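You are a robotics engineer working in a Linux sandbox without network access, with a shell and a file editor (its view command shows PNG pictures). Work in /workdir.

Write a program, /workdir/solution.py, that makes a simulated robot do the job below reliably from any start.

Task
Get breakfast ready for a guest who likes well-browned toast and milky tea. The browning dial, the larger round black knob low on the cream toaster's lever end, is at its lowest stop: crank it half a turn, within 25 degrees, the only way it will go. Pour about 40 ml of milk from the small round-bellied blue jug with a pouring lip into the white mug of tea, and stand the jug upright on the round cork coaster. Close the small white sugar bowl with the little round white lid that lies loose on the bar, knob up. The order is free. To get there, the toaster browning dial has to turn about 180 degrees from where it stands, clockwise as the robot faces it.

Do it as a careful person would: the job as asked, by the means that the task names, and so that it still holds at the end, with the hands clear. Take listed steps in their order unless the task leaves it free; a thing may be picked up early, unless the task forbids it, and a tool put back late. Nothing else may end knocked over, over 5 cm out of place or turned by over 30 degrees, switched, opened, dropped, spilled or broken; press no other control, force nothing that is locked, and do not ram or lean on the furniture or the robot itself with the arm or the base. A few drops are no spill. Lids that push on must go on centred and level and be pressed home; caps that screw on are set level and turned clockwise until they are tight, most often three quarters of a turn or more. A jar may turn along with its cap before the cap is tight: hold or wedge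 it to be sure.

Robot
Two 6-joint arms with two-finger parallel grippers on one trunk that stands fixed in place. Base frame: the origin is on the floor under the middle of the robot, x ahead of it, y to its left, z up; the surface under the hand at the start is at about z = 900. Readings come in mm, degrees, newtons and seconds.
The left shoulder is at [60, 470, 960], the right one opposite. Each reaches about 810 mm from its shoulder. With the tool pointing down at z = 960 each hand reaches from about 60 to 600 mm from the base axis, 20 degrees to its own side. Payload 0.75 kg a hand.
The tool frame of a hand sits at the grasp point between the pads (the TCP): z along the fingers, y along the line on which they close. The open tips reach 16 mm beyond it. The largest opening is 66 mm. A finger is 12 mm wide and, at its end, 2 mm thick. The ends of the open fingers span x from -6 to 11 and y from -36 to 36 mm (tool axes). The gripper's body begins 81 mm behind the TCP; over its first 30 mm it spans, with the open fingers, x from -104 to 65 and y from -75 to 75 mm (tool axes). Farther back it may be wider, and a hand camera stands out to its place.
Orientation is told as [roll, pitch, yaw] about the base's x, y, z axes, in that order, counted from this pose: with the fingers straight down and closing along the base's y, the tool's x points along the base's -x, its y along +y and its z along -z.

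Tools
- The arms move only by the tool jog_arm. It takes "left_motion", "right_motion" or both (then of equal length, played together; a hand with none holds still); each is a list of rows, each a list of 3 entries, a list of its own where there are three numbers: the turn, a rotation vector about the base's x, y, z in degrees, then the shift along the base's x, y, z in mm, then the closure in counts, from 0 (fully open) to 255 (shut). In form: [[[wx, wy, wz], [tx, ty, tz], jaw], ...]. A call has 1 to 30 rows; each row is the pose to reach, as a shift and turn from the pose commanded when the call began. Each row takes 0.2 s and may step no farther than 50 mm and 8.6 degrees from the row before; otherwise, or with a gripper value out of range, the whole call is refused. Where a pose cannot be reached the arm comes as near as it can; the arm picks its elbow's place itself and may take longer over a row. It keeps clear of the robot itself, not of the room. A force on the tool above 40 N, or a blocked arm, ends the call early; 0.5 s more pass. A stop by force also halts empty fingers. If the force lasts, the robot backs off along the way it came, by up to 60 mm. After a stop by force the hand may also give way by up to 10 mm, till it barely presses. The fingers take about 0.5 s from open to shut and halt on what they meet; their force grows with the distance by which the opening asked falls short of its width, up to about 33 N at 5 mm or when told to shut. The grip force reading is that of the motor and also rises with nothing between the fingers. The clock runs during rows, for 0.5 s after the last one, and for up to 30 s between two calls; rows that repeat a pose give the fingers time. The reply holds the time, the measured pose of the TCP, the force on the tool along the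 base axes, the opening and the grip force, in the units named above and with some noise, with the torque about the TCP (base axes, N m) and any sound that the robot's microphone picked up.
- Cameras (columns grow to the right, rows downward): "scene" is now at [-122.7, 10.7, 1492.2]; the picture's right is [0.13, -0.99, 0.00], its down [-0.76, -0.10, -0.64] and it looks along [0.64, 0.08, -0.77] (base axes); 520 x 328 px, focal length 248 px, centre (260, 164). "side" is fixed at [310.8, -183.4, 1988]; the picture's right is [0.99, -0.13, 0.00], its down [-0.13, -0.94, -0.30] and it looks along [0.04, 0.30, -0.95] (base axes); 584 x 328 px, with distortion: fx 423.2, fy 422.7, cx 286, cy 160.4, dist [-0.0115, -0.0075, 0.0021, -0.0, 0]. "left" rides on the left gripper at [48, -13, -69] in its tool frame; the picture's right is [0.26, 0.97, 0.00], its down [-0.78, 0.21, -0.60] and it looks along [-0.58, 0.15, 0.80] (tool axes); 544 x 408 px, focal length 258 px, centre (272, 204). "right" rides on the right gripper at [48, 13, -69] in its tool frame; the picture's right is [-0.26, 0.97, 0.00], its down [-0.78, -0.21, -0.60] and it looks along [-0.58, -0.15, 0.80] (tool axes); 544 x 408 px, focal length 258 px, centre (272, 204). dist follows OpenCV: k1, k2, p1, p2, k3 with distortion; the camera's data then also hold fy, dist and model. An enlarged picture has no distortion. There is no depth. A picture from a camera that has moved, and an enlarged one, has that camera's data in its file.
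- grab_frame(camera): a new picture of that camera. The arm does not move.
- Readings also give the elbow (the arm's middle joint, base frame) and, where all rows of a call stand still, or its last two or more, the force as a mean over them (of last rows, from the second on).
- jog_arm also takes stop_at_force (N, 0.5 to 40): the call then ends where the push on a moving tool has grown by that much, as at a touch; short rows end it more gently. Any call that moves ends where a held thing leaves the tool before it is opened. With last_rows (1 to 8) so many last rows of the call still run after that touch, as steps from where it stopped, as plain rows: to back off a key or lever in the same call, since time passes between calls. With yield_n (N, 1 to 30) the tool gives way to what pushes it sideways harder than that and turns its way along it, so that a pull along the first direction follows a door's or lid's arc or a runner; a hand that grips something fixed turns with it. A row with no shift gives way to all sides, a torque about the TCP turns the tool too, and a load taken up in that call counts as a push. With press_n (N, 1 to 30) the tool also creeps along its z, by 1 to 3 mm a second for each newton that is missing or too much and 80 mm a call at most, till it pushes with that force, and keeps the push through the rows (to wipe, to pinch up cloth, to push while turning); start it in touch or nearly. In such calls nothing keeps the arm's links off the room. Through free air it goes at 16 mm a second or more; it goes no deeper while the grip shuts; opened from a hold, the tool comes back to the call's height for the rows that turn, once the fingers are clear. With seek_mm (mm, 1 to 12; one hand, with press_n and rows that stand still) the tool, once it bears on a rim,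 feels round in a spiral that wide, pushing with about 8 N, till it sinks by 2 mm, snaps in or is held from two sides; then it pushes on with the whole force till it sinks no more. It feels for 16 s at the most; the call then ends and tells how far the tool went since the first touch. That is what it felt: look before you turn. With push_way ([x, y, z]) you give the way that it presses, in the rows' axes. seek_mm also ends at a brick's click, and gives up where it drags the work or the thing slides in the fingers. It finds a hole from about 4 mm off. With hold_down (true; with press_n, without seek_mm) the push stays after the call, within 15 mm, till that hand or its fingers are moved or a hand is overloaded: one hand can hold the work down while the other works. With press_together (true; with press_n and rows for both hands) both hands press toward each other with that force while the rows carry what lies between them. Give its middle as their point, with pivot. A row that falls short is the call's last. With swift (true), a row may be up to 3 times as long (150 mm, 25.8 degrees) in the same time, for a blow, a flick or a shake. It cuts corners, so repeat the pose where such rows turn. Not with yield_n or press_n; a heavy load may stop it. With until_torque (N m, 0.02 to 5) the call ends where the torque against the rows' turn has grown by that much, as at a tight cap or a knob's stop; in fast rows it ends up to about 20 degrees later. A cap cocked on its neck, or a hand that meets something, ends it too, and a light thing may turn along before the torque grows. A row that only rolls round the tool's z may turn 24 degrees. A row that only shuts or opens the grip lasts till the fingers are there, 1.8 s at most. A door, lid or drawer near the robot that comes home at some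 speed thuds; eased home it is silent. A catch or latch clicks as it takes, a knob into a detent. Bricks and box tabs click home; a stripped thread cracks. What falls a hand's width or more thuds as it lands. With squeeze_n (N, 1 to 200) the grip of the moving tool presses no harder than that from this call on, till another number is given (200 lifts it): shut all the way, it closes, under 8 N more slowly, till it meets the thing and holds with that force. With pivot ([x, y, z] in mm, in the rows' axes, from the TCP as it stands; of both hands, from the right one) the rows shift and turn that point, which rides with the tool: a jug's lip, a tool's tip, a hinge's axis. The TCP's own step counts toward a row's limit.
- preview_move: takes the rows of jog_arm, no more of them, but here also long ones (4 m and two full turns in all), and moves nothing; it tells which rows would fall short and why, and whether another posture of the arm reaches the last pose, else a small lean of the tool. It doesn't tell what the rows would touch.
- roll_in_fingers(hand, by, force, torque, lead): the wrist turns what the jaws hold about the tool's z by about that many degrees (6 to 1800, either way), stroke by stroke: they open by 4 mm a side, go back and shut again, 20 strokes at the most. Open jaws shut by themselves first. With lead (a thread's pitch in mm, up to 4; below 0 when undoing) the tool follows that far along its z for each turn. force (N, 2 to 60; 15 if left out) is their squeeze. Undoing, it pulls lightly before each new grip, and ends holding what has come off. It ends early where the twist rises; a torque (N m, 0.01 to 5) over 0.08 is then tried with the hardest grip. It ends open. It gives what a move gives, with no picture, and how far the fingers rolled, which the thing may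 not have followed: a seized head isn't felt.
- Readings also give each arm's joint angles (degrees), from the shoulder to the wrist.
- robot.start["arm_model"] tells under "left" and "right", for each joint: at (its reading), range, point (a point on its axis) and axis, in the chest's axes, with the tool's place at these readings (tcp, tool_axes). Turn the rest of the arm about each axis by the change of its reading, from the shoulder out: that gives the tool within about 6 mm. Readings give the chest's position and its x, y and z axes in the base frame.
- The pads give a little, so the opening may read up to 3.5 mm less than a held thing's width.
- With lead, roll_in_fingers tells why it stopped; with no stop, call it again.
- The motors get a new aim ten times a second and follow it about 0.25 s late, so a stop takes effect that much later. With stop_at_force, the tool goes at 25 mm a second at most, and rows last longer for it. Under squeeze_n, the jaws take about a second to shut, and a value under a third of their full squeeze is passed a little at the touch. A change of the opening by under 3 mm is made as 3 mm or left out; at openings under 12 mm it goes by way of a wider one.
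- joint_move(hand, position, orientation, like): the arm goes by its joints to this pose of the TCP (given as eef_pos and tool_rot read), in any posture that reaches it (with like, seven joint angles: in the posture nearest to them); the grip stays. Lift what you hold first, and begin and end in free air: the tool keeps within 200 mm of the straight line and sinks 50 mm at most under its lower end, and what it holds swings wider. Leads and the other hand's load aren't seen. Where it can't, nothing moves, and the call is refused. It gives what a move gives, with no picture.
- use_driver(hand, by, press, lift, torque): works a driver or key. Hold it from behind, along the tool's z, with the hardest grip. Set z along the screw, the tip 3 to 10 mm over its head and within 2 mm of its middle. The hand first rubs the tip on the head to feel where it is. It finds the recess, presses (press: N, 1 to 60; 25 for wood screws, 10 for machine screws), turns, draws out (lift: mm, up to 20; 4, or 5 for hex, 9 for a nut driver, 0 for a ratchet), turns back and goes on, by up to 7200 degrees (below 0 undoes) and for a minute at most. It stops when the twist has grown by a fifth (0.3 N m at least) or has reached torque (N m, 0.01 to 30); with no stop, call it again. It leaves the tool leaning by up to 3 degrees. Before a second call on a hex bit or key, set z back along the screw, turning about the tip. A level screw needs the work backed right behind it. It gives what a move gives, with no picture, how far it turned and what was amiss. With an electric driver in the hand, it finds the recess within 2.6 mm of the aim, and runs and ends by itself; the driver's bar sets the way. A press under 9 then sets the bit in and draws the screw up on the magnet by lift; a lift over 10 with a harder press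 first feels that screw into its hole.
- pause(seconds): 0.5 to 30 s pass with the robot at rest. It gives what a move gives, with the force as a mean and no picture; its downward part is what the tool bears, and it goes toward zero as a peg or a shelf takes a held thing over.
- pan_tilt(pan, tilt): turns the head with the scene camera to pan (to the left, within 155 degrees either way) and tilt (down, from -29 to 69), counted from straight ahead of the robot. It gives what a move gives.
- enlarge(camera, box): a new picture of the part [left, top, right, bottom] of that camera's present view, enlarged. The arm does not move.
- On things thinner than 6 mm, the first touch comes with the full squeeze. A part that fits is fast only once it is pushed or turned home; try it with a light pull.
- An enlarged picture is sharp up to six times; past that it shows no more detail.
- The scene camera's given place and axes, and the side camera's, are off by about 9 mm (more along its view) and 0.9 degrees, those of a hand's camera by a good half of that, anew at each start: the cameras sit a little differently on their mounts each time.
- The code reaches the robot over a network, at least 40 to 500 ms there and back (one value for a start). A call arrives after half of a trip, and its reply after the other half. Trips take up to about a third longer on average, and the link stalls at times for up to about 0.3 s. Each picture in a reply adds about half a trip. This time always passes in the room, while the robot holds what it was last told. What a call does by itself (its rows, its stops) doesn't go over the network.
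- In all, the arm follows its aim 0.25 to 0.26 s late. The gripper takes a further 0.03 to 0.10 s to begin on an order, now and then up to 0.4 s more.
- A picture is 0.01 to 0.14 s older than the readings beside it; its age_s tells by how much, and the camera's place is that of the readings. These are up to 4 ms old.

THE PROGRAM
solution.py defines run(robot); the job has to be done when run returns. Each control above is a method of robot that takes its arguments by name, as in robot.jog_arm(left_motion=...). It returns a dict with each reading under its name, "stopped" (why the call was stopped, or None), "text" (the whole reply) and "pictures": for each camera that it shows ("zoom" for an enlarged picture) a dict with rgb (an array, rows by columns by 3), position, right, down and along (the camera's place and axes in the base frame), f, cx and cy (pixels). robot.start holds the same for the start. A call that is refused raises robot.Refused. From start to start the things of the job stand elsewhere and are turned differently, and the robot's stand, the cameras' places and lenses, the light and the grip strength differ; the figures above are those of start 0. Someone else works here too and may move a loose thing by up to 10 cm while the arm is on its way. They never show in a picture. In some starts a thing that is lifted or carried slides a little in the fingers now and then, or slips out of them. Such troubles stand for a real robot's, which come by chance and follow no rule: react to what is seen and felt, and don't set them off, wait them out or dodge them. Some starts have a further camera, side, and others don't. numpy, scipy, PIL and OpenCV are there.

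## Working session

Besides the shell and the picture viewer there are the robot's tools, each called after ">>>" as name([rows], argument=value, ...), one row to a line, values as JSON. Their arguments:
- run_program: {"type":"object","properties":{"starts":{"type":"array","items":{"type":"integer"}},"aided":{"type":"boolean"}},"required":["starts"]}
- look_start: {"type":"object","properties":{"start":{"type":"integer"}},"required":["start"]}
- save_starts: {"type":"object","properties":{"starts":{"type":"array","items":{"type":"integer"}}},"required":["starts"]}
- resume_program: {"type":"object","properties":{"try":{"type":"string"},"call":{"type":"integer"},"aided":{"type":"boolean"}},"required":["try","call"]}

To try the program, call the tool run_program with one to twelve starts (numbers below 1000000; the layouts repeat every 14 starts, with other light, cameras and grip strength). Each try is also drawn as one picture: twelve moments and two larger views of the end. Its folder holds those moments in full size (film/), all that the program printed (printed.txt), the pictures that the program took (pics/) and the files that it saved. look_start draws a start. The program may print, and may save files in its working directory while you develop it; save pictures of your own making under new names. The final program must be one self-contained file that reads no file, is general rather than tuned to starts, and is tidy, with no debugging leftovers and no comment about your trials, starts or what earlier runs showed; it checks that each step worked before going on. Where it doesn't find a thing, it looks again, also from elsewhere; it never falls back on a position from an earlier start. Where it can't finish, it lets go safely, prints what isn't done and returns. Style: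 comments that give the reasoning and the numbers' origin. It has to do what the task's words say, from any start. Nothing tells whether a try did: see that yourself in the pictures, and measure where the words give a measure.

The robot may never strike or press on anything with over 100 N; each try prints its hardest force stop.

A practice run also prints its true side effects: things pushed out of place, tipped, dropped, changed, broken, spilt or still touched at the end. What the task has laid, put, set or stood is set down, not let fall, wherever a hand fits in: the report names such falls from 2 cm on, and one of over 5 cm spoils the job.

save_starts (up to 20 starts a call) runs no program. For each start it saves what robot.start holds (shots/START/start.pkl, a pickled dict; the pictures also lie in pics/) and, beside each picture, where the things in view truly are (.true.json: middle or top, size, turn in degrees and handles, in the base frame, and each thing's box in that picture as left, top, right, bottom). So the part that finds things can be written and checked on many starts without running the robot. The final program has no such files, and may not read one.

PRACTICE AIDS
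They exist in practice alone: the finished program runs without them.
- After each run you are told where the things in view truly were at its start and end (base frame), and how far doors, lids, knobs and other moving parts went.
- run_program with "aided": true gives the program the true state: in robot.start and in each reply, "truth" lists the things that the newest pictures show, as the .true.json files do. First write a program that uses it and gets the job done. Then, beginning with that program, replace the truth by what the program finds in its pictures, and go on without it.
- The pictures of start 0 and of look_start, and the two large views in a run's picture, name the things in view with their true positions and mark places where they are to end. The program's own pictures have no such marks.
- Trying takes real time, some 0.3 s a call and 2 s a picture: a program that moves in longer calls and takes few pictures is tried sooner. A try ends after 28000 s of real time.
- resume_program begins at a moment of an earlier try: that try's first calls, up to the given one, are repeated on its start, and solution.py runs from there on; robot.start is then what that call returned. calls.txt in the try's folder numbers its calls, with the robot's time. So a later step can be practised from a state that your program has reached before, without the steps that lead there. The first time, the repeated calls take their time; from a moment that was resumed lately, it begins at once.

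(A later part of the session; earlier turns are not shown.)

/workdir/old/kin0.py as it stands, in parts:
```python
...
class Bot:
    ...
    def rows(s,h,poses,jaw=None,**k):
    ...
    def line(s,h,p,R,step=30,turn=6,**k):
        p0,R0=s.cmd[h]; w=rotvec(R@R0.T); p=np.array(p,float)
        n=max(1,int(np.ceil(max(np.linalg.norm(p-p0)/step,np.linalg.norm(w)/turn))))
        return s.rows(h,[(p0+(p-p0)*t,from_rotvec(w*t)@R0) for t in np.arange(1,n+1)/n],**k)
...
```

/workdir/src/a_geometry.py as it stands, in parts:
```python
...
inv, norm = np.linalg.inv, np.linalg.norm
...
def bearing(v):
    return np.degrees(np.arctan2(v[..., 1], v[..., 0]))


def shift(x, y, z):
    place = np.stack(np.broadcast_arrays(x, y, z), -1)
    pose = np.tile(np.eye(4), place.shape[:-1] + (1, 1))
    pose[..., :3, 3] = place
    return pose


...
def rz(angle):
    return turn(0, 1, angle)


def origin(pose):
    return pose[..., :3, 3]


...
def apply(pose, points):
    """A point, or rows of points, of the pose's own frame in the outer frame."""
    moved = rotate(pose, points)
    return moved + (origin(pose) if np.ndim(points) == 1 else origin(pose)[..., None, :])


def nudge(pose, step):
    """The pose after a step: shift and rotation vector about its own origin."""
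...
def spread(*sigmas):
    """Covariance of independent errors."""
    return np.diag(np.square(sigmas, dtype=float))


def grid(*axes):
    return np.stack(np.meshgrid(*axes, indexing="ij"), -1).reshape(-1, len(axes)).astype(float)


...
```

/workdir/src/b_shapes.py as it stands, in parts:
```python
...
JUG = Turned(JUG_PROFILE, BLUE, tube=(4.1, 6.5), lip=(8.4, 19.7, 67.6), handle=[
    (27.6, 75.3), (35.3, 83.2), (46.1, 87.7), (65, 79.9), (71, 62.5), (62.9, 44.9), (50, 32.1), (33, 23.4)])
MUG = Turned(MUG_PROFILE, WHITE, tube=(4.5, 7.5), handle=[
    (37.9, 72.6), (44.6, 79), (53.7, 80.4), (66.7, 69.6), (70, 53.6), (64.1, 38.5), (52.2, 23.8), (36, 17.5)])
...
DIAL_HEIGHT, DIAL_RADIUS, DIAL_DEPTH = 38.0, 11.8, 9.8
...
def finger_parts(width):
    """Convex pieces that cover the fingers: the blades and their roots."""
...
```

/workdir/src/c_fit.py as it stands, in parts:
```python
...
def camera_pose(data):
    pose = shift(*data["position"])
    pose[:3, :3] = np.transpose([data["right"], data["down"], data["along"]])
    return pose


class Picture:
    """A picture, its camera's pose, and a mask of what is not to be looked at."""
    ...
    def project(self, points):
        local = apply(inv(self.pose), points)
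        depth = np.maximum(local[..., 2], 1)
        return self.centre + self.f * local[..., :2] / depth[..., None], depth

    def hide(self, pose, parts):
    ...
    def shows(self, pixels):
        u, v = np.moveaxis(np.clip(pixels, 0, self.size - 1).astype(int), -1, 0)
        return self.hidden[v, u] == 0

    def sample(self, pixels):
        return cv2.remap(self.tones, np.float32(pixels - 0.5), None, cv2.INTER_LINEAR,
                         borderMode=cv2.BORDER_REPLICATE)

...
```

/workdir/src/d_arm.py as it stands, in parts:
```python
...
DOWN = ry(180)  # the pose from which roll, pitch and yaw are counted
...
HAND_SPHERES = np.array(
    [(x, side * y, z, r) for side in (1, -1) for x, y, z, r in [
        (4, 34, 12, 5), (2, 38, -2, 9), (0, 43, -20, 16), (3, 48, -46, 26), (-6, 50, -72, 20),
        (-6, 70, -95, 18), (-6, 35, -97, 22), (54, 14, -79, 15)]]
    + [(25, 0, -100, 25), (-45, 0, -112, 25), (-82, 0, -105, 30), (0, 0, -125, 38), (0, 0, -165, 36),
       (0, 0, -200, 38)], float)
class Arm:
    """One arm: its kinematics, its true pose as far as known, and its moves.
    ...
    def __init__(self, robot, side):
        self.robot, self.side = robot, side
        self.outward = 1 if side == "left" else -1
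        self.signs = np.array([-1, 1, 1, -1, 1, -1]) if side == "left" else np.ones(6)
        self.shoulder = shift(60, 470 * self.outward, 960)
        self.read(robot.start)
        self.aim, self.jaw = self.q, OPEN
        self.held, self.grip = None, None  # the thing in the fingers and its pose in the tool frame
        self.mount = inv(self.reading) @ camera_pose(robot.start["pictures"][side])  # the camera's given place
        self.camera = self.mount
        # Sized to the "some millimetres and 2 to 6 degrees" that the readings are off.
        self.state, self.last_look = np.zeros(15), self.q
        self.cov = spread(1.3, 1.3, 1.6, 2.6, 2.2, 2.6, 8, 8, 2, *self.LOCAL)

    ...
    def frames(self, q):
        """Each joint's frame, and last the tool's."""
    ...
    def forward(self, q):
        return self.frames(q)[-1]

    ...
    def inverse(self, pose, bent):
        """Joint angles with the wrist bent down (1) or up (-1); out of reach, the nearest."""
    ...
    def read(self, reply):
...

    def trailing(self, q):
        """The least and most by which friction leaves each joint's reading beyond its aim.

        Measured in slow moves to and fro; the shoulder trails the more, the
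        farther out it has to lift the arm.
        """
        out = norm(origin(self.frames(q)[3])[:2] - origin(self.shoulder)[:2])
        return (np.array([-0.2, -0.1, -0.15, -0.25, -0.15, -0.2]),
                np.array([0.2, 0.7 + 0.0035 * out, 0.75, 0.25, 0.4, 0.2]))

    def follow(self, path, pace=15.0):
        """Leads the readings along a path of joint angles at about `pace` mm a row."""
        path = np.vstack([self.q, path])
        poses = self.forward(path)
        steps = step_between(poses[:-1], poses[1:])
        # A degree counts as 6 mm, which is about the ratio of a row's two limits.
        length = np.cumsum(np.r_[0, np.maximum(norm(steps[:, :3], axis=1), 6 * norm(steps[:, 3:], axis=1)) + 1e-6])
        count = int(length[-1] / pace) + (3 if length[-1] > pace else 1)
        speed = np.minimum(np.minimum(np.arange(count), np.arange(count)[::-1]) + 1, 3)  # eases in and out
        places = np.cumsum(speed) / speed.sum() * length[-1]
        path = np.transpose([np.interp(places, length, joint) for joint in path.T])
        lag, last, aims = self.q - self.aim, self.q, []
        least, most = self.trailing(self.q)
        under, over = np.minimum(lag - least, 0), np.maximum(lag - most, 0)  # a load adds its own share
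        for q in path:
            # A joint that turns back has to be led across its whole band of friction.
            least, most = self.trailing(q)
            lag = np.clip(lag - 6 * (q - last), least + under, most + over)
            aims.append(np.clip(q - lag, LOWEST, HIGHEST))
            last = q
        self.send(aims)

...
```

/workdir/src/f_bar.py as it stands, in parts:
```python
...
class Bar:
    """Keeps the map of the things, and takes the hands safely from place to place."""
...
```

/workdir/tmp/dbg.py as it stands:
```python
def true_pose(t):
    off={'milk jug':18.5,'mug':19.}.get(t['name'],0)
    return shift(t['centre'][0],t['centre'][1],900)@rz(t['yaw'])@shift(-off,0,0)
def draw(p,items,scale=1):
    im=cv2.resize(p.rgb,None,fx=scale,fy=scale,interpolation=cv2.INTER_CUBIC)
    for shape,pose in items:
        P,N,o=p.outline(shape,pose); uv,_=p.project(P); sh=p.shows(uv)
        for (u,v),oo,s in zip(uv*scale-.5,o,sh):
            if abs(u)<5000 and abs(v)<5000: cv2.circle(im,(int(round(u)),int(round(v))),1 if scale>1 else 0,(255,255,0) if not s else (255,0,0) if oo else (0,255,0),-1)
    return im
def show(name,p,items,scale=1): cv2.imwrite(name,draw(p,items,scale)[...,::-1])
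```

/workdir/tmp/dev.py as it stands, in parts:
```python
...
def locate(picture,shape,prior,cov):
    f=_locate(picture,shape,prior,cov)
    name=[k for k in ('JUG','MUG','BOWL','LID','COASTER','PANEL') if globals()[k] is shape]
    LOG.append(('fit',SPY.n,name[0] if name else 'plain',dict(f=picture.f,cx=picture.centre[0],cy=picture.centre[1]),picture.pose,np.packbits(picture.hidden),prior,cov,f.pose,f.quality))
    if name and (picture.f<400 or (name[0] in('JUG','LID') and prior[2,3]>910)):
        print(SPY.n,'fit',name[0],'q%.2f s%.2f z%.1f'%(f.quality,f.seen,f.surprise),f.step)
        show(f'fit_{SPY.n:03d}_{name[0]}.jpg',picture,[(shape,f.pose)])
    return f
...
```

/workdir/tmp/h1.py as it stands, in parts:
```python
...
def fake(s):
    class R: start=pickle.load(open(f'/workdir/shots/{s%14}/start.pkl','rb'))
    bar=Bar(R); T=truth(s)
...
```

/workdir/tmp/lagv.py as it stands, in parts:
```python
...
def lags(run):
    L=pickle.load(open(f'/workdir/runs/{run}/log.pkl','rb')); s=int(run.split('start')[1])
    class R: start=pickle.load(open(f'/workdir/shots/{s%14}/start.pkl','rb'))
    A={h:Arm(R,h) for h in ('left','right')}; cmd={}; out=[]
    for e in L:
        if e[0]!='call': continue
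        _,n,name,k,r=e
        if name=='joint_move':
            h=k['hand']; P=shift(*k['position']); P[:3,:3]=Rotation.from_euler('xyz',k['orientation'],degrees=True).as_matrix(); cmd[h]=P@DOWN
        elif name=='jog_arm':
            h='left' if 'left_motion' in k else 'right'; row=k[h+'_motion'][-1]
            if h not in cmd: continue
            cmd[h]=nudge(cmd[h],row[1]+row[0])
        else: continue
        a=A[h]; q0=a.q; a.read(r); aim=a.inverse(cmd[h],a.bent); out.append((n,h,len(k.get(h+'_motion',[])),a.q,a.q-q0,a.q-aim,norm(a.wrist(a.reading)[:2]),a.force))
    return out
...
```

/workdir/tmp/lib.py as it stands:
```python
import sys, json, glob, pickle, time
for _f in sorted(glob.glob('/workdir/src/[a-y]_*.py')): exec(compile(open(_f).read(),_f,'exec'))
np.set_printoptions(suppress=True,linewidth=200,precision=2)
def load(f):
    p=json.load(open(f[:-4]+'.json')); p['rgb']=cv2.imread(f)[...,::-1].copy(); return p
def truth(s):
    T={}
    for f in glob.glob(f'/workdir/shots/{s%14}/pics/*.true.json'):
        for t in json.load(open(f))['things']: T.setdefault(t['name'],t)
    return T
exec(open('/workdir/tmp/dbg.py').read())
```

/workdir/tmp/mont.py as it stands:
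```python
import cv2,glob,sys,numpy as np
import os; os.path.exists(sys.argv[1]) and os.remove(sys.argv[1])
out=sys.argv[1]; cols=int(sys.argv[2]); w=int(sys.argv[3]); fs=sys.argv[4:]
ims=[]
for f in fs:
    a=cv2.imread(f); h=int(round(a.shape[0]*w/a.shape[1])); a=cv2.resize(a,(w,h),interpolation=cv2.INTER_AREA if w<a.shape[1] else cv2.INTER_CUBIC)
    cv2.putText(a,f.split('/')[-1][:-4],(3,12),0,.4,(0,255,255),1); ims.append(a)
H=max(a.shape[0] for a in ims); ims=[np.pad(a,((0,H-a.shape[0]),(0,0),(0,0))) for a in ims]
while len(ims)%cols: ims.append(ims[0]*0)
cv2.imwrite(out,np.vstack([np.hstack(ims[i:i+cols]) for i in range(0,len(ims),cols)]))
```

View /workdir/tmp/m.jpg

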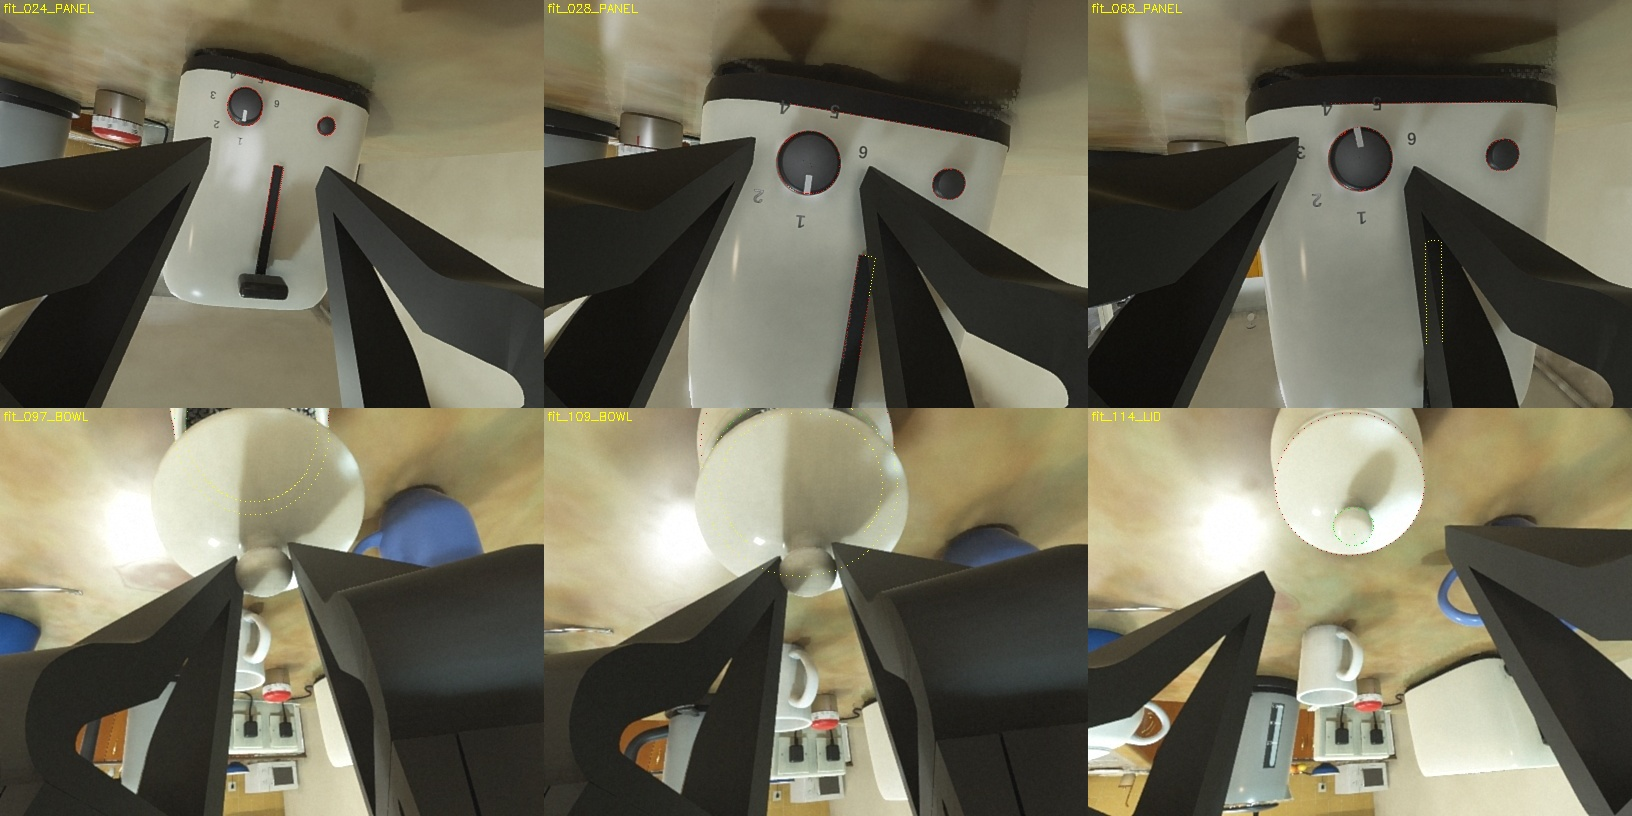

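```bash
cd /workdir/tmp && cat >> lib.py <<'E'
def logof(run): return pickle.load(open(f'/workdir/runs/{run}/log.pkl','rb'))
def fits(L,name=None):
    calls={e[1]:e for e in L if e[0]=='call'}
    for e in L:
        if e[0]=='fit' and name in (None,e[2]):
            pics=calls[e[1]][4]['pictures']
            if not pics: continue
            d=list(pics.values())[0]; p=Picture(d,e[4]); p.hidden=np.unpackbits(e[5])[:p.hidden.size].reshape(p.hidden.shape)
            yield e[1],p,e[6],e[7],e[8],e[9]
E
cat > h4.py <<'E'
from lib import *
ims=[]
for run in ('010_start5','010_start2'):
  for n,p,prior,cov,pose,q in fits(logof(run),'PANEL'):
    if p.f>400: continue
    g=np.arange(-14,14.01,.2); Y,Z=np.meshgrid(-g,-g)
    face=pose@shift(-DIAL_DEPTH,0,DIAL_HEIGHT); px,d=p.project(apply(face,np.stack([0*Y,Y,Z],-1).reshape(-1,3))); px=px.reshape(*Y.shape,2)
    t=p.sample(px)[...,0]; R=np.hypot(Y,Z); ins=R<9.5
    l=np.exp(t); l=(l-np.median(l[ins])); w=np.clip(l/l[ins].max()*2.5-.75,0,1)*ins
    c=np.array([np.average(-Y,weights=w),np.average(Z,weights=w)]); C=np.cov(np.stack([-Y.ravel(),Z.ravel()]),aweights=w.ravel()); ev,V=np.linalg.eigh(C); v=V[:,1]*np.sign(V[:,1]@c)
    print(run,n,'dist',round(d.mean()),'cam',apply(inv(face),p.eye).round(),'polar %.0f'%np.degrees(np.arctan2(*c)),'line %.0f'%np.degrees(np.arctan2(*v)),'r %.1f'%norm(c),np.sqrt(12*ev))
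    im=cv2.remap(p.rgb,np.float32(px-.5),None,cv2.INTER_CUBIC); im[70,:]=im[:,70]=(255,0,0); cv2.circle(im,(70,70),55,(0,255,0)); ims.append(im)
while len(ims)%10: ims.append(0*im)
cv2.imwrite('m.png',np.vstack([np.hstack(ims[i:i+10]) for i in range(0,len(ims),10)])[...,::-1])
E
python3 h4.py
```

```text
010_start5 24 dist 168 cam [-174.   -9.   46.] polar -0 line 0 r 6.6 [2.77 5.8 ]
010_start5 26 dist 105 cam [-107.   -9.   17.] polar -2 line -0 r 6.7 [2.39 5.48]
010_start5 28 dist 92 cam [-93. -10.   5.] polar -1 line -0 r 7.0 [2.32 5.03]
010_start5 30 dist 89 cam [-90.  -1.  10.] polar -1 line -1 r 6.7 [2.22 5.52]
010_start5 32 dist 85 cam [-85.  -9.   4.] polar -2 line -0 r 6.8 [2.26 5.29]
010_start5 38 dist 95 cam [-95. -17.  -0.] polar 60 line 62 r 6.7 [2.36 5.54]
010_start5 40 dist 91 cam [-93.  -2.  12.] polar 62 line 61 r 6.8 [2.26 5.41]
010_start5 42 dist 85 cam [-85.  -9.   2.] polar 60 line 61 r 6.7 [2.26 5.52]
010_start5 48 dist 93 cam [-93. -14.   2.] polar 99 line 100 r 6.7 [2.33 5.45]
010_start5 50 dist 91 cam [-92.  -4.  11.] polar 101 line 98 r 6.9 [2.32 5.22]
010_start5 52 dist 85 cam [-85.  -9.   2.] polar 100 line 100 r 6.7 [2.35 5.48]
010_start5 57 dist 93 cam [-93. -15.   3.] polar 141 line 138 r 6.8 [2.38 5.36]
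010_start5 59 dist 91 cam [-92.  -6.   9.] polar 141 line 139 r 6.8 [2.16 5.26]
010_start5 61 dist 85 cam [-85.  -9.   1.] polar 140 line 140 r 6.7 [2.25 5.38]
010_start5 68 dist 92 cam [-92. -14.   4.] polar 173 line 170 r 6.9 [2.23 5.2 ]
010_start2 22 dist 145 cam [-151.  -18.   50.] polar -2 line 1 r 6.6 [2.51 5.87]
010_start2 24 dist 115 cam [-116.  -15.   20.] polar -2 line 0 r 6.7 [2.46 5.45]
010_start2 26 dist 102 cam [-102.  -14.    6.] polar -1 line -1 r 6.9 [2.42 5.14]
010_start2 28 dist 101 cam [-101.  -10.   11.] polar -1 line 1 r 6.8 [2.33 5.43]
010_start2 30 dist 97 cam [-96. -14.   6.] polar -1 line 1 r 6.9 [2.4  5.25]
010_start2 38 dist 106 cam [-106.  -18.    0.] polar 49 line 51 r 7.0 [2.31 4.98]
010_start2 40 dist 102 cam [-102.   -9.   13.] polar 50 line 52 r 6.7 [2.23 5.37]
010_start2 42 dist 96 cam [-95. -14.   5.] polar 50 line 50 r 6.6 [2.16 5.54]
010_start2 50 dist 106 cam [-105.  -17.   -1.] polar 98 line 100 r 6.9 [2.25 5.15]
010_start2 52 dist 100 cam [-101.   -9.   13.] polar 102 line 102 r 6.7 [2.3  5.36]
010_start2 54 dist 96 cam [-95. -14.   4.] polar 101 line 100 r 6.7 [2.5  5.44]
010_start2 61 dist 104 cam [-104.  -20.    2.] polar 135 line 137 r 6.8 [2.46 5.29]
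010_start2 63 dist 101 cam [-102.   -9.   15.] polar 141 line 140 r 6.9 [2.28 5.13]
010_start2 65 dist 95 cam [-95. -14.   5.] polar 141 line 140 r 6.9 [2.25 5.32]
010_start2 74 dist 107 cam [-107.  -18.    2.] polar 172 line 172 r 6.6 [2.36 5.61]
```

View /workdir/tmp/m.png

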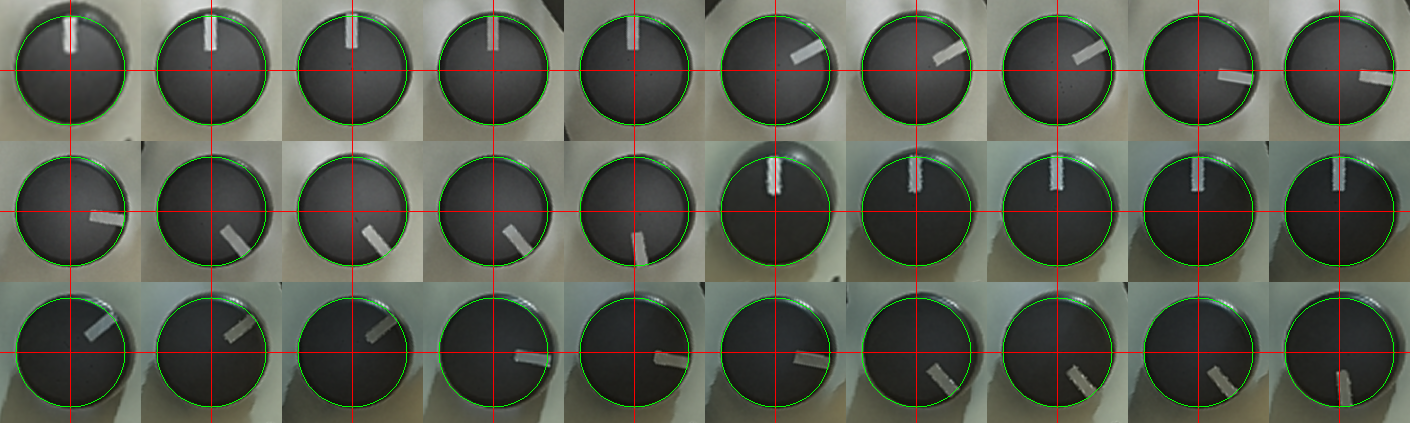

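```bash
cd /workdir/tmp && cat > h5.py <<'E'
from lib import *
import os
def data(run):
    L=logof(run); s=int(run.split('start')[1])
    class R: start=pickle.load(open(f'/workdir/shots/{s%14}/start.pkl','rb'))
    A={h:Arm(R,h) for h in ('left','right')}; cmd={}; out=[]
    for e in L:
        if e[0]!='call': continue
        _,n,name,k,r=e
        if name=='joint_move':
            h=k['hand']; P=shift(*k['position']); P[:3,:3]=Rotation.from_euler('xyz',k['orientation'],degrees=True).as_matrix(); cmd[h]=P@DOWN; A[h].read(r); continue
        if name!='jog_arm': continue
        h='left' if 'left_motion' in k else 'right'
        if h not in cmd: continue
        a=A[h]; q0=a.q; a.read(r); rows=k[h+'_motion']
        aims=a.inverse(np.concatenate([cmd[h][None],nudge(cmd[h],np.array([w[1]+w[0] for w in rows]))]),a.bent); cmd[h]=nudge(cmd[h],rows[-1][1]+rows[-1][0])
        if r['stopped']: del cmd[h]; continue
        if len(rows)==30: continue
        F=a.frames(a.q); u=F[0][:3,0]; sh=origin(a.shoulder)
        el,wr,tc=[(origin(F[i])-sh)@u for i in (2,3,6)]
        held=1 if 50<a.width<63 else 2 if a.width<30 else 0
        d=np.diff(aims,axis=0)
        # direction: aim moved monotonic over the last rows and joint moved too
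        last=aims[-1]-aims[max(0,len(aims)-4)]; dq=a.q-q0
        dirn=np.where((abs(dq)>.3)&(np.sign(last)==np.sign(dq))&(np.sign(d[-1])==np.sign(dq)),np.sign(dq),0)
        out.append((s,h=='left',held,el,wr,tc,*dirn,*(a.q-aims[-1])))
    return out
runs=[r for r in sorted(os.listdir('../runs')) if int(r[:3])>=8 and os.path.exists(f'../runs/{r}/log.pkl')]
D=np.array(sum([data(r) for r in runs],[]),float); pickle.dump(D,open('lags.pkl','wb'))
import matplotlib; matplotlib.use('Agg'); import matplotlib.pyplot as P
fig,ax=P.subplots(2,3,figsize=(16,9)); ax=ax.ravel()
for j in range(6):
    x=[D[:,4],D[:,4]*.6+.4*D[:,5],(D[:,4]*.6+.4*D[:,5])-D[:,3],D[:,5]-D[:,4],D[:,5]-D[:,4],D[:,5]-D[:,4]][j]
    for sg,mk in ((1,'^'),(-1,'v')):
        for held,c in ((0,'b'),(1,'r'),(2,'g')):
            m=(D[:,6+j]==sg)&(D[:,2]==held); ax[j].scatter(x[m],D[m,12+j],marker=mk,c=c if sg>0 else 'none',edgecolors=c)
    ax[j].grid(); ax[j].set_title(f'q{j+1}')
P.tight_layout(); P.savefig('m.png',dpi=90)
E
python3 h5.py
```

```text
Traceback (most recent call last):
  File "/workdir/tmp/h5.py", line 30, in <module>
    import matplotlib; matplotlib.use('Agg'); import matplotlib.pyplot as P
    ^^^^^^^^^^^^^^^^^
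ModuleNotFoundError: No module named 'matplotlib'
```

View /workdir/tmp/m.png

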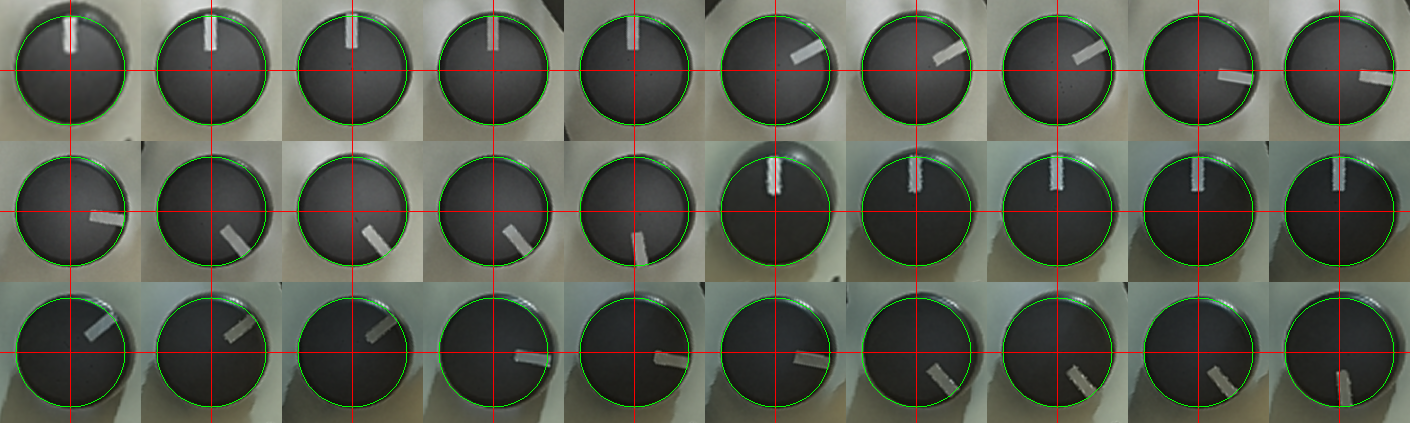

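```bash
cd /workdir/tmp && cat >> lib.py <<'E'
def plot(series,title='',W=520,H=400,line=False):
    im=np.full((H,W,3),255,np.uint8); X=np.concatenate([s[0] for s in series]); Y=np.concatenate([s[1] for s in series])
    x0,x1,y0,y1=X.min(),X.max()+1e-6,Y.min(),Y.max()+1e-6
    f=lambda x,y:(int(45+(x-x0)/(x1-x0)*(W-60)),int(H-25-(y-y0)/(y1-y0)*(H-45)))
    def ticks(a,b):
        st=10**np.floor(np.log10((b-a)/4)); st*=[1,2,5,10][np.searchsorted([1.5,3,7],(b-a)/5/st)]; return np.arange(np.ceil(a/st),b/st)*st
    for t in ticks(x0,x1): cv2.line(im,f(t,y0),f(t,y1),(225,)*3); cv2.putText(im,'%g'%t,(f(t,y0)[0]-10,H-8),0,.38,(0,0,0))
    for t in ticks(y0,y1): cv2.line(im,f(x0,t),f(x1,t),(225,)*3); cv2.putText(im,'%.3g'%t,(3,f(x0,t)[1]+4),0,.38,(0,0,0))
    for x,y,c,fill in series:
        if line and len(x)>1: cv2.polylines(im,[np.array([f(a,b) for a,b in zip(x,y)])],False,c,1,cv2.LINE_AA)
        if fill is not None:
            for a,b in zip(x,y): cv2.circle(im,f(a,b),3,c,-1 if fill else 1,cv2.LINE_AA)
    cv2.putText(im,title,(60,14),0,.5,(0,0,0)); return im
def tile(ims,cols,name='m.png'):
    H=max(a.shape[0] for a in ims); W=max(a.shape[1] for a in ims); ims=[np.pad(a,((0,H-a.shape[0]),(0,W-a.shape[1]),(0,0))) for a in ims]
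    while len(ims)%cols: ims.append(0*ims[0])
    cv2.imwrite(name,np.vstack([np.hstack(ims[i:i+cols]) for i in range(0,len(ims),cols)])[...,::-1])
E
python3 - <<'E'
s=open('h5.py').read(); s=s[:s.index('import matplotlib')]+'''ims=[]
for j in range(6):
    x=[D[:,4],D[:,4]*.6+.4*D[:,5],(D[:,4]*.6+.4*D[:,5])-D[:,3],D[:,5]-D[:,4],D[:,5]-D[:,4],D[:,5]-D[:,4]][j]; S=[]
    for sg in (1,-1):
        for held,c in ((0,(0,0,255)),(1,(255,0,0)),(2,(0,160,0))):
            m=(D[:,6+j]==sg)&(D[:,2]==held); S.append((x[m],D[m,12+j],c,sg>0))
    ims.append(plot(S,f'q{j+1}'))
tile(ims,3)
'''
open('h5.py','w').write(s)
E
python3 h5.py
```

```text
(no output)
```

View /workdir/tmp/m.png

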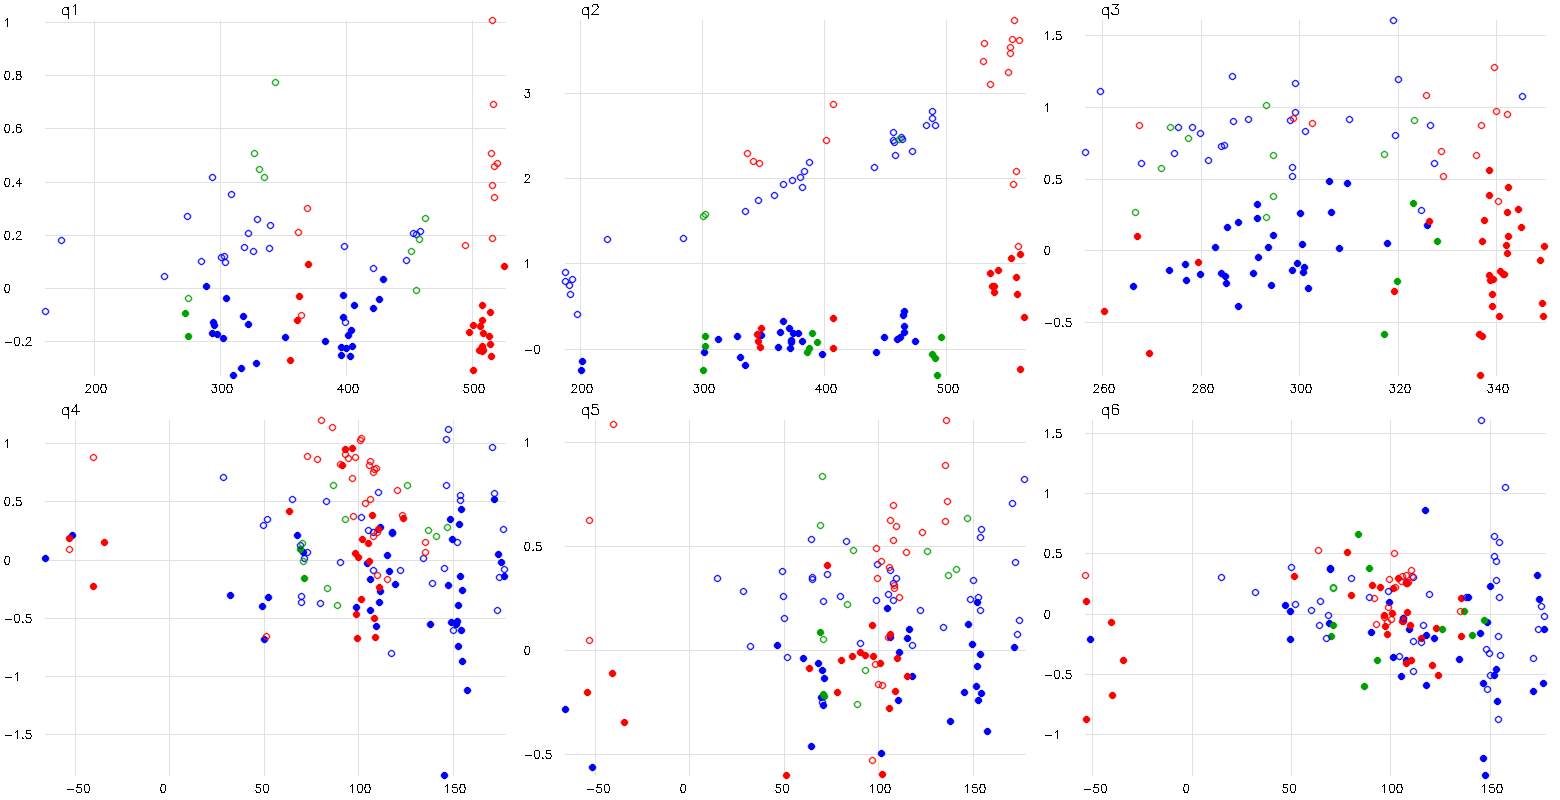

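```bash
cd /workdir && python3 - <<'E'
s=open('src/d_arm.py').read()
a=s.index('    def trailing('); b=s.index('    def follow(')
s=s[:a]+'''    def trailing(self, q):
        """The least and most by which friction leaves each joint's reading beyond its aim.

        Measured in slow moves to and fro; the shoulder trails the more, the
        farther out it has to lift the hand and the heavier the load is.
        """
        out = norm((apply(self.forward(q), [0, 0, -120]) - origin(self.shoulder))[:2])
        sag = 0.003 * out * (self.held.mass if self.held else 0)
        return (np.array([-0.2, -0.3 + 0.001 * out + sag, -0.15, -0.25, -0.15, -0.2]),
                np.array([0.2, -0.45 + 0.0063 * out + sag, 0.8, 0.25, 0.4, 0.2]))

'''+s[b:]
s=s.replace("2.6, 2.2, 2.6, 8, 8, 2,","2.6, 2.2, 2.6, 12, 10, 2,")
open('src/d_arm.py','w').write(s)
E
cd tmp; cat > h6.py <<'E'
from lib import *
ARC=np.arange(-70,71,4.); H=np.arange(40,90,.25)
def wall(pose,eye,heights):
    return apply(shift(*origin(pose))@rz(bearing(origin(pose)-eye)+ARC),np.c_[33.9+0*heights,0*heights,heights])
def level(p,pose):
    P=wall(pose,p.eye,H); px,_=p.project(P); t=p.sample(px)
    ray=p.eye-P; top=P+ray*((pose[2,3]+95-P[...,2])/ray[...,2])[...,None]
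    ok=p.shows(px)&(norm(top[...,:2]-pose[:2,3],axis=-1)<32)
    k=6; ch=(t[:,2*k:]-t[:,:-2*k]); ok=ok[:,2*k:]&ok[:,:-2*k]
    r=np.clip(ch@[.3,1,0],-.3,.3)*ok; sc=r.sum(0)/(ok.sum(0)+4); i=sc.argmax()
    w=np.maximum(sc-.5*sc[i],0)*(abs(np.arange(len(sc))-i)<12)
    im=cv2.remap(p.rgb,np.float32(px-.5),None,cv2.INTER_LINEAR)[:,k:-k]; im=(im*(.5+.5*ok[...,None])).astype(np.uint8).transpose(1,0,2)[::-1]
    return np.average(H[k:-k],weights=w+1e-9),sc[i],ok[:,i].sum(),cv2.resize(im,None,fx=4,fy=1,interpolation=0),t[ok[:,i],i].mean(0),t[ok[:,i],i+2*k].mean(0)
ims=[]
for run in ('009_start0','009_start2'):
    L=logof(run); calls={e[1]:e for e in L if e[0]=='call'}
    s=int(run[9:])
    class R: start=pickle.load(open(f'/workdir/shots/{s%14}/start.pkl','rb'))
    bar=Bar(R); arm=bar.arms[0 if s==0 else 1]; P=[e for e in L if e[0]=='pour']
    todo=[(10,None,P[0])]+[(e[1]+1,e,e) for e in P]+[(max(calls),None,P[0])]
    for n,e,e2 in todo:
        d=calls[n][4]['pictures']['zoom']; p=Picture(d,camera_pose(d)@e2[7])
        if e:
            p.hide(e[3]@e[4],JUG.parts); p.hide(e[3],finger_parts(e[6])); p.hide(e[3],[c[:3]+c[3]*grid(*[(-.8,.8)]*3) for c in HAND_SPHERES[7:8].tolist()+HAND_SPHERES[15:].tolist() for c in [np.array(c)]])
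        f=locate(p,MUG,e2[5],spread(1.5,1.5,1,.3,.3,2)); h,sc,cnt,im,lo,hi=level(p,f.pose)
        print(run,n,'q%.2f s%.2f'%(f.quality,f.seen),f.step[:3],'level %.2f sc %.2f n %d'%(h,sc,cnt),lo,hi); ims.append(im)
        if n==max(calls): show(f'lv{s}.png',p,[(MUG,f.pose)],2)
tile(ims,10)
E
python3 h6.py
```

```text
009_start0 10 q0.60 s1.00 [ 0.06 -0.39  0.13] level 66.92 sc 0.26 n 30 [ 4.46 -0.39  0.05] [ 4.53 -0.03  0.11]
009_start0 51 q0.73 s0.62 [ 0.15 -0.32  0.1 ] level 64.62 sc 0.24 n 17 [ 4.25 -0.61 -0.02] [ 4.37 -0.31  0.04]
009_start0 54 q0.73 s0.61 [ 0.16 -0.32  0.1 ] level 65.37 sc 0.19 n 8 [ 4.16 -0.58 -0.  ] [ 4.25 -0.32  0.06]
009_start0 57 q0.71 s0.59 [ 0.15 -0.29  0.09] level 64.49 sc 0.15 n 5 [ 4.15 -0.62 -0.03] [ 4.25 -0.38  0.04]
009_start0 60 q0.74 s0.57 [ 0.15 -0.28  0.1 ] level 63.22 sc 0.11 n 4 [ 4.09 -0.66 -0.04] [ 4.18 -0.48  0.02]
009_start0 63 q0.72 s0.59 [ 0.16 -0.31  0.1 ] level 61.77 sc 0.04 n 2 [ 4.01 -0.7  -0.06] [ 4.09 -0.6  -0.01]
009_start0 66 q0.75 s0.59 [ 0.17 -0.31  0.1 ] level 63.85 sc 0.09 n 4 [ 4.06 -0.66 -0.05] [ 4.14 -0.51  0.03]
009_start0 69 q0.79 s0.53 [ 0.17 -0.31  0.12] level 87.06 sc 0.01 n 7 [ 4.55 -0.13  0.07] [ 4.58 -0.12  0.07]
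009_start0 72 q0.75 s0.53 [ 0.13 -0.29  0.05] level 87.47 sc 0.01 n 7 [ 4.56 -0.14  0.07] [ 4.59 -0.13  0.06]
009_start0 90 q0.61 s1.00 [ 0.26 -0.36  0.21] level 70.72 sc 0.27 n 32 [ 4.45 -0.43  0.03] [ 4.51 -0.06  0.1 ]
009_start2 10 q0.60 s1.00 [ 0.54 -0.61  0.57] level 65.42 sc 0.26 n 26 [ 4.59 -0.46  0.08] [ 4.7  -0.08  0.15]
009_start2 52 q0.60 s1.00 [ 0.62 -0.55  0.52] level 65.99 sc 0.25 n 26 [ 4.32 -0.48  0.09] [ 4.51 -0.23  0.13]
009_start2 55 q0.62 s0.96 [ 0.55 -0.5   0.51] level 65.50 sc 0.26 n 26 [ 4.26 -0.55  0.07] [ 4.34 -0.25  0.14]
009_start2 58 q0.65 s0.95 [ 0.56 -0.52  0.5 ] level 65.52 sc 0.25 n 26 [ 4.26 -0.55  0.06] [ 4.33 -0.26  0.14]
009_start2 61 q0.64 s0.95 [ 0.56 -0.48  0.48] level 65.51 sc 0.25 n 26 [ 4.26 -0.55  0.07] [ 4.32 -0.27  0.14]
009_start2 64 q0.66 s0.94 [ 0.59 -0.46  0.46] level 64.30 sc 0.24 n 24 [ 4.19 -0.65  0.03] [ 4.29 -0.39  0.1 ]
009_start2 67 q0.65 s0.92 [ 0.37 -0.3   0.39] level 69.23 sc 0.23 n 17 [ 4.39 -0.38  0.18] [ 4.7  -0.15  0.11]
009_start2 70 q0.65 s0.92 [ 0.41 -0.34  0.41] level 72.92 sc 0.24 n 16 [ 4.73 -0.56  0.11] [ 4.83 -0.19  0.1 ]
009_start2 73 q0.68 s0.91 [ 0.11 -0.27  0.2 ] level 77.45 sc 0.15 n 14 [ 5.08 -0.53  0.13] [ 4.81 -0.25  0.11]
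009_start2 92 q0.62 s1.00 [-0.08 -0.58  0.27] level 77.35 sc 0.09 n 32 [ 5.14 -0.14  0.11] [ 5.03 -0.01  0.1 ]
```

View /workdir/tmp/m.png

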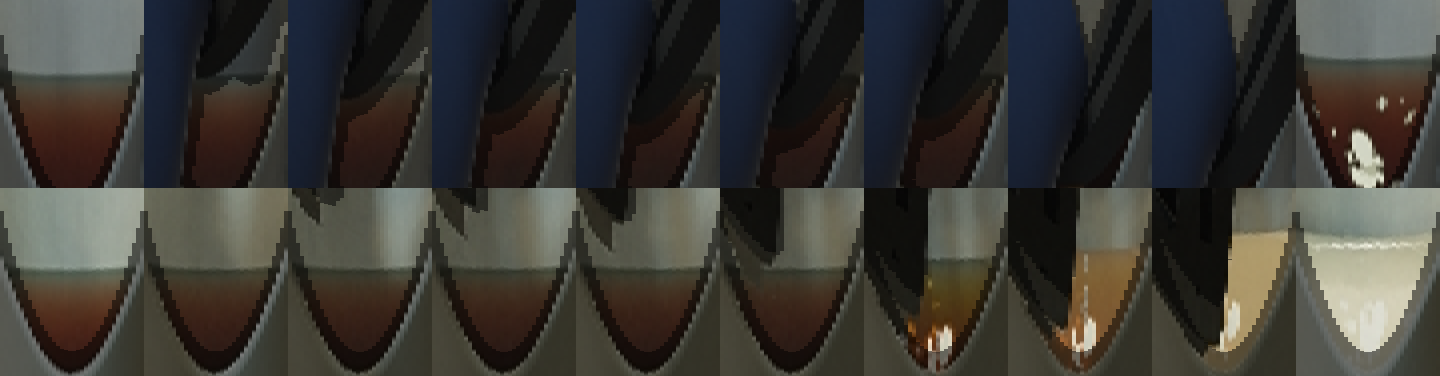

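```bash
cd /workdir/tmp; python3 - <<'E'
s=open('h6.py').read()
a=s.index("    k=6;"); b=s.index("ims=[]")
s=s[:a]+'''    k=3; ch=(t[:,2*k:]-t[:,:-2*k]); ok=ok[:,2*k:]&ok[:,:-2*k]
    m=(np.clip(ch,-.2,.2)*ok[...,None]).sum(0)/(ok.sum(0)[:,None]+3); z=H[k:-k]; sc=norm(m,axis=1); i=sc.argmax()
    return z[i],sc[i],ok[:,i].sum(),plot([(z,m[:,0],(0,0,0),None),(z,m[:,1],(0,0,255),None),(z,m[:,2],(0,180,0),None),(z,sc,(255,0,0),None)],'',380,260,True),0,0
'''+s[b:]
s=s.replace("; ims.append(im)","\n        if n in(10,90,92,52,67,70,73): ims.append(im)").replace("tile(ims,10)","tile(ims,4)")
open('h7.py','w').write(s)
E
python3 h7.py; python3 mont.py m.jpg 2 800 lv0.png lv2.png
```

```text
009_start0 10 q0.60 s1.00 [ 0.06 -0.39  0.13] level 69.00 sc 0.20 n 30 0 0
009_start0 51 q0.73 s0.62 [ 0.15 -0.32  0.1 ] level 66.00 sc 0.16 n 15 0 0
009_start0 54 q0.73 s0.61 [ 0.16 -0.32  0.1 ] level 69.50 sc 0.14 n 6 0 0
009_start0 57 q0.71 s0.59 [ 0.15 -0.29  0.09] level 66.25 sc 0.10 n 5 0 0
009_start0 60 q0.74 s0.57 [ 0.15 -0.28  0.1 ] level 64.25 sc 0.07 n 4 0 0
009_start0 63 q0.72 s0.59 [ 0.16 -0.31  0.1 ] level 62.75 sc 0.04 n 3 0 0
009_start0 66 q0.75 s0.59 [ 0.17 -0.31  0.1 ] level 66.25 sc 0.06 n 3 0 0
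009_start0 69 q0.79 s0.53 [ 0.17 -0.31  0.12] level 89.00 sc 0.01 n 8 0 0
009_start0 72 q0.75 s0.53 [ 0.13 -0.29  0.05] level 74.50 sc 0.02 n 1 0 0
009_start0 90 q0.61 s1.00 [ 0.26 -0.36  0.21] level 73.00 sc 0.20 n 32 0 0
009_start2 10 q0.60 s1.00 [ 0.54 -0.61  0.57] level 67.25 sc 0.20 n 26 0 0
009_start2 52 q0.60 s1.00 [ 0.62 -0.55  0.52] level 67.75 sc 0.20 n 28 0 0
009_start2 55 q0.62 s0.96 [ 0.55 -0.5   0.51] level 67.75 sc 0.20 n 28 0 0
009_start2 58 q0.65 s0.95 [ 0.56 -0.52  0.5 ] level 67.75 sc 0.19 n 28 0 0
009_start2 61 q0.64 s0.95 [ 0.56 -0.48  0.48] level 68.00 sc 0.19 n 28 0 0
009_start2 64 q0.66 s0.94 [ 0.59 -0.46  0.46] level 67.75 sc 0.15 n 28 0 0
009_start2 67 q0.65 s0.92 [ 0.37 -0.3   0.39] level 70.25 sc 0.19 n 17 0 0
009_start2 70 q0.65 s0.92 [ 0.41 -0.34  0.41] level 73.25 sc 0.17 n 17 0 0
009_start2 73 q0.68 s0.91 [ 0.11 -0.27  0.2 ] level 77.00 sc 0.19 n 15 0 0
009_start2 92 q0.62 s1.00 [-0.08 -0.58  0.27] level 75.75 sc 0.15 n 32 0 0
```

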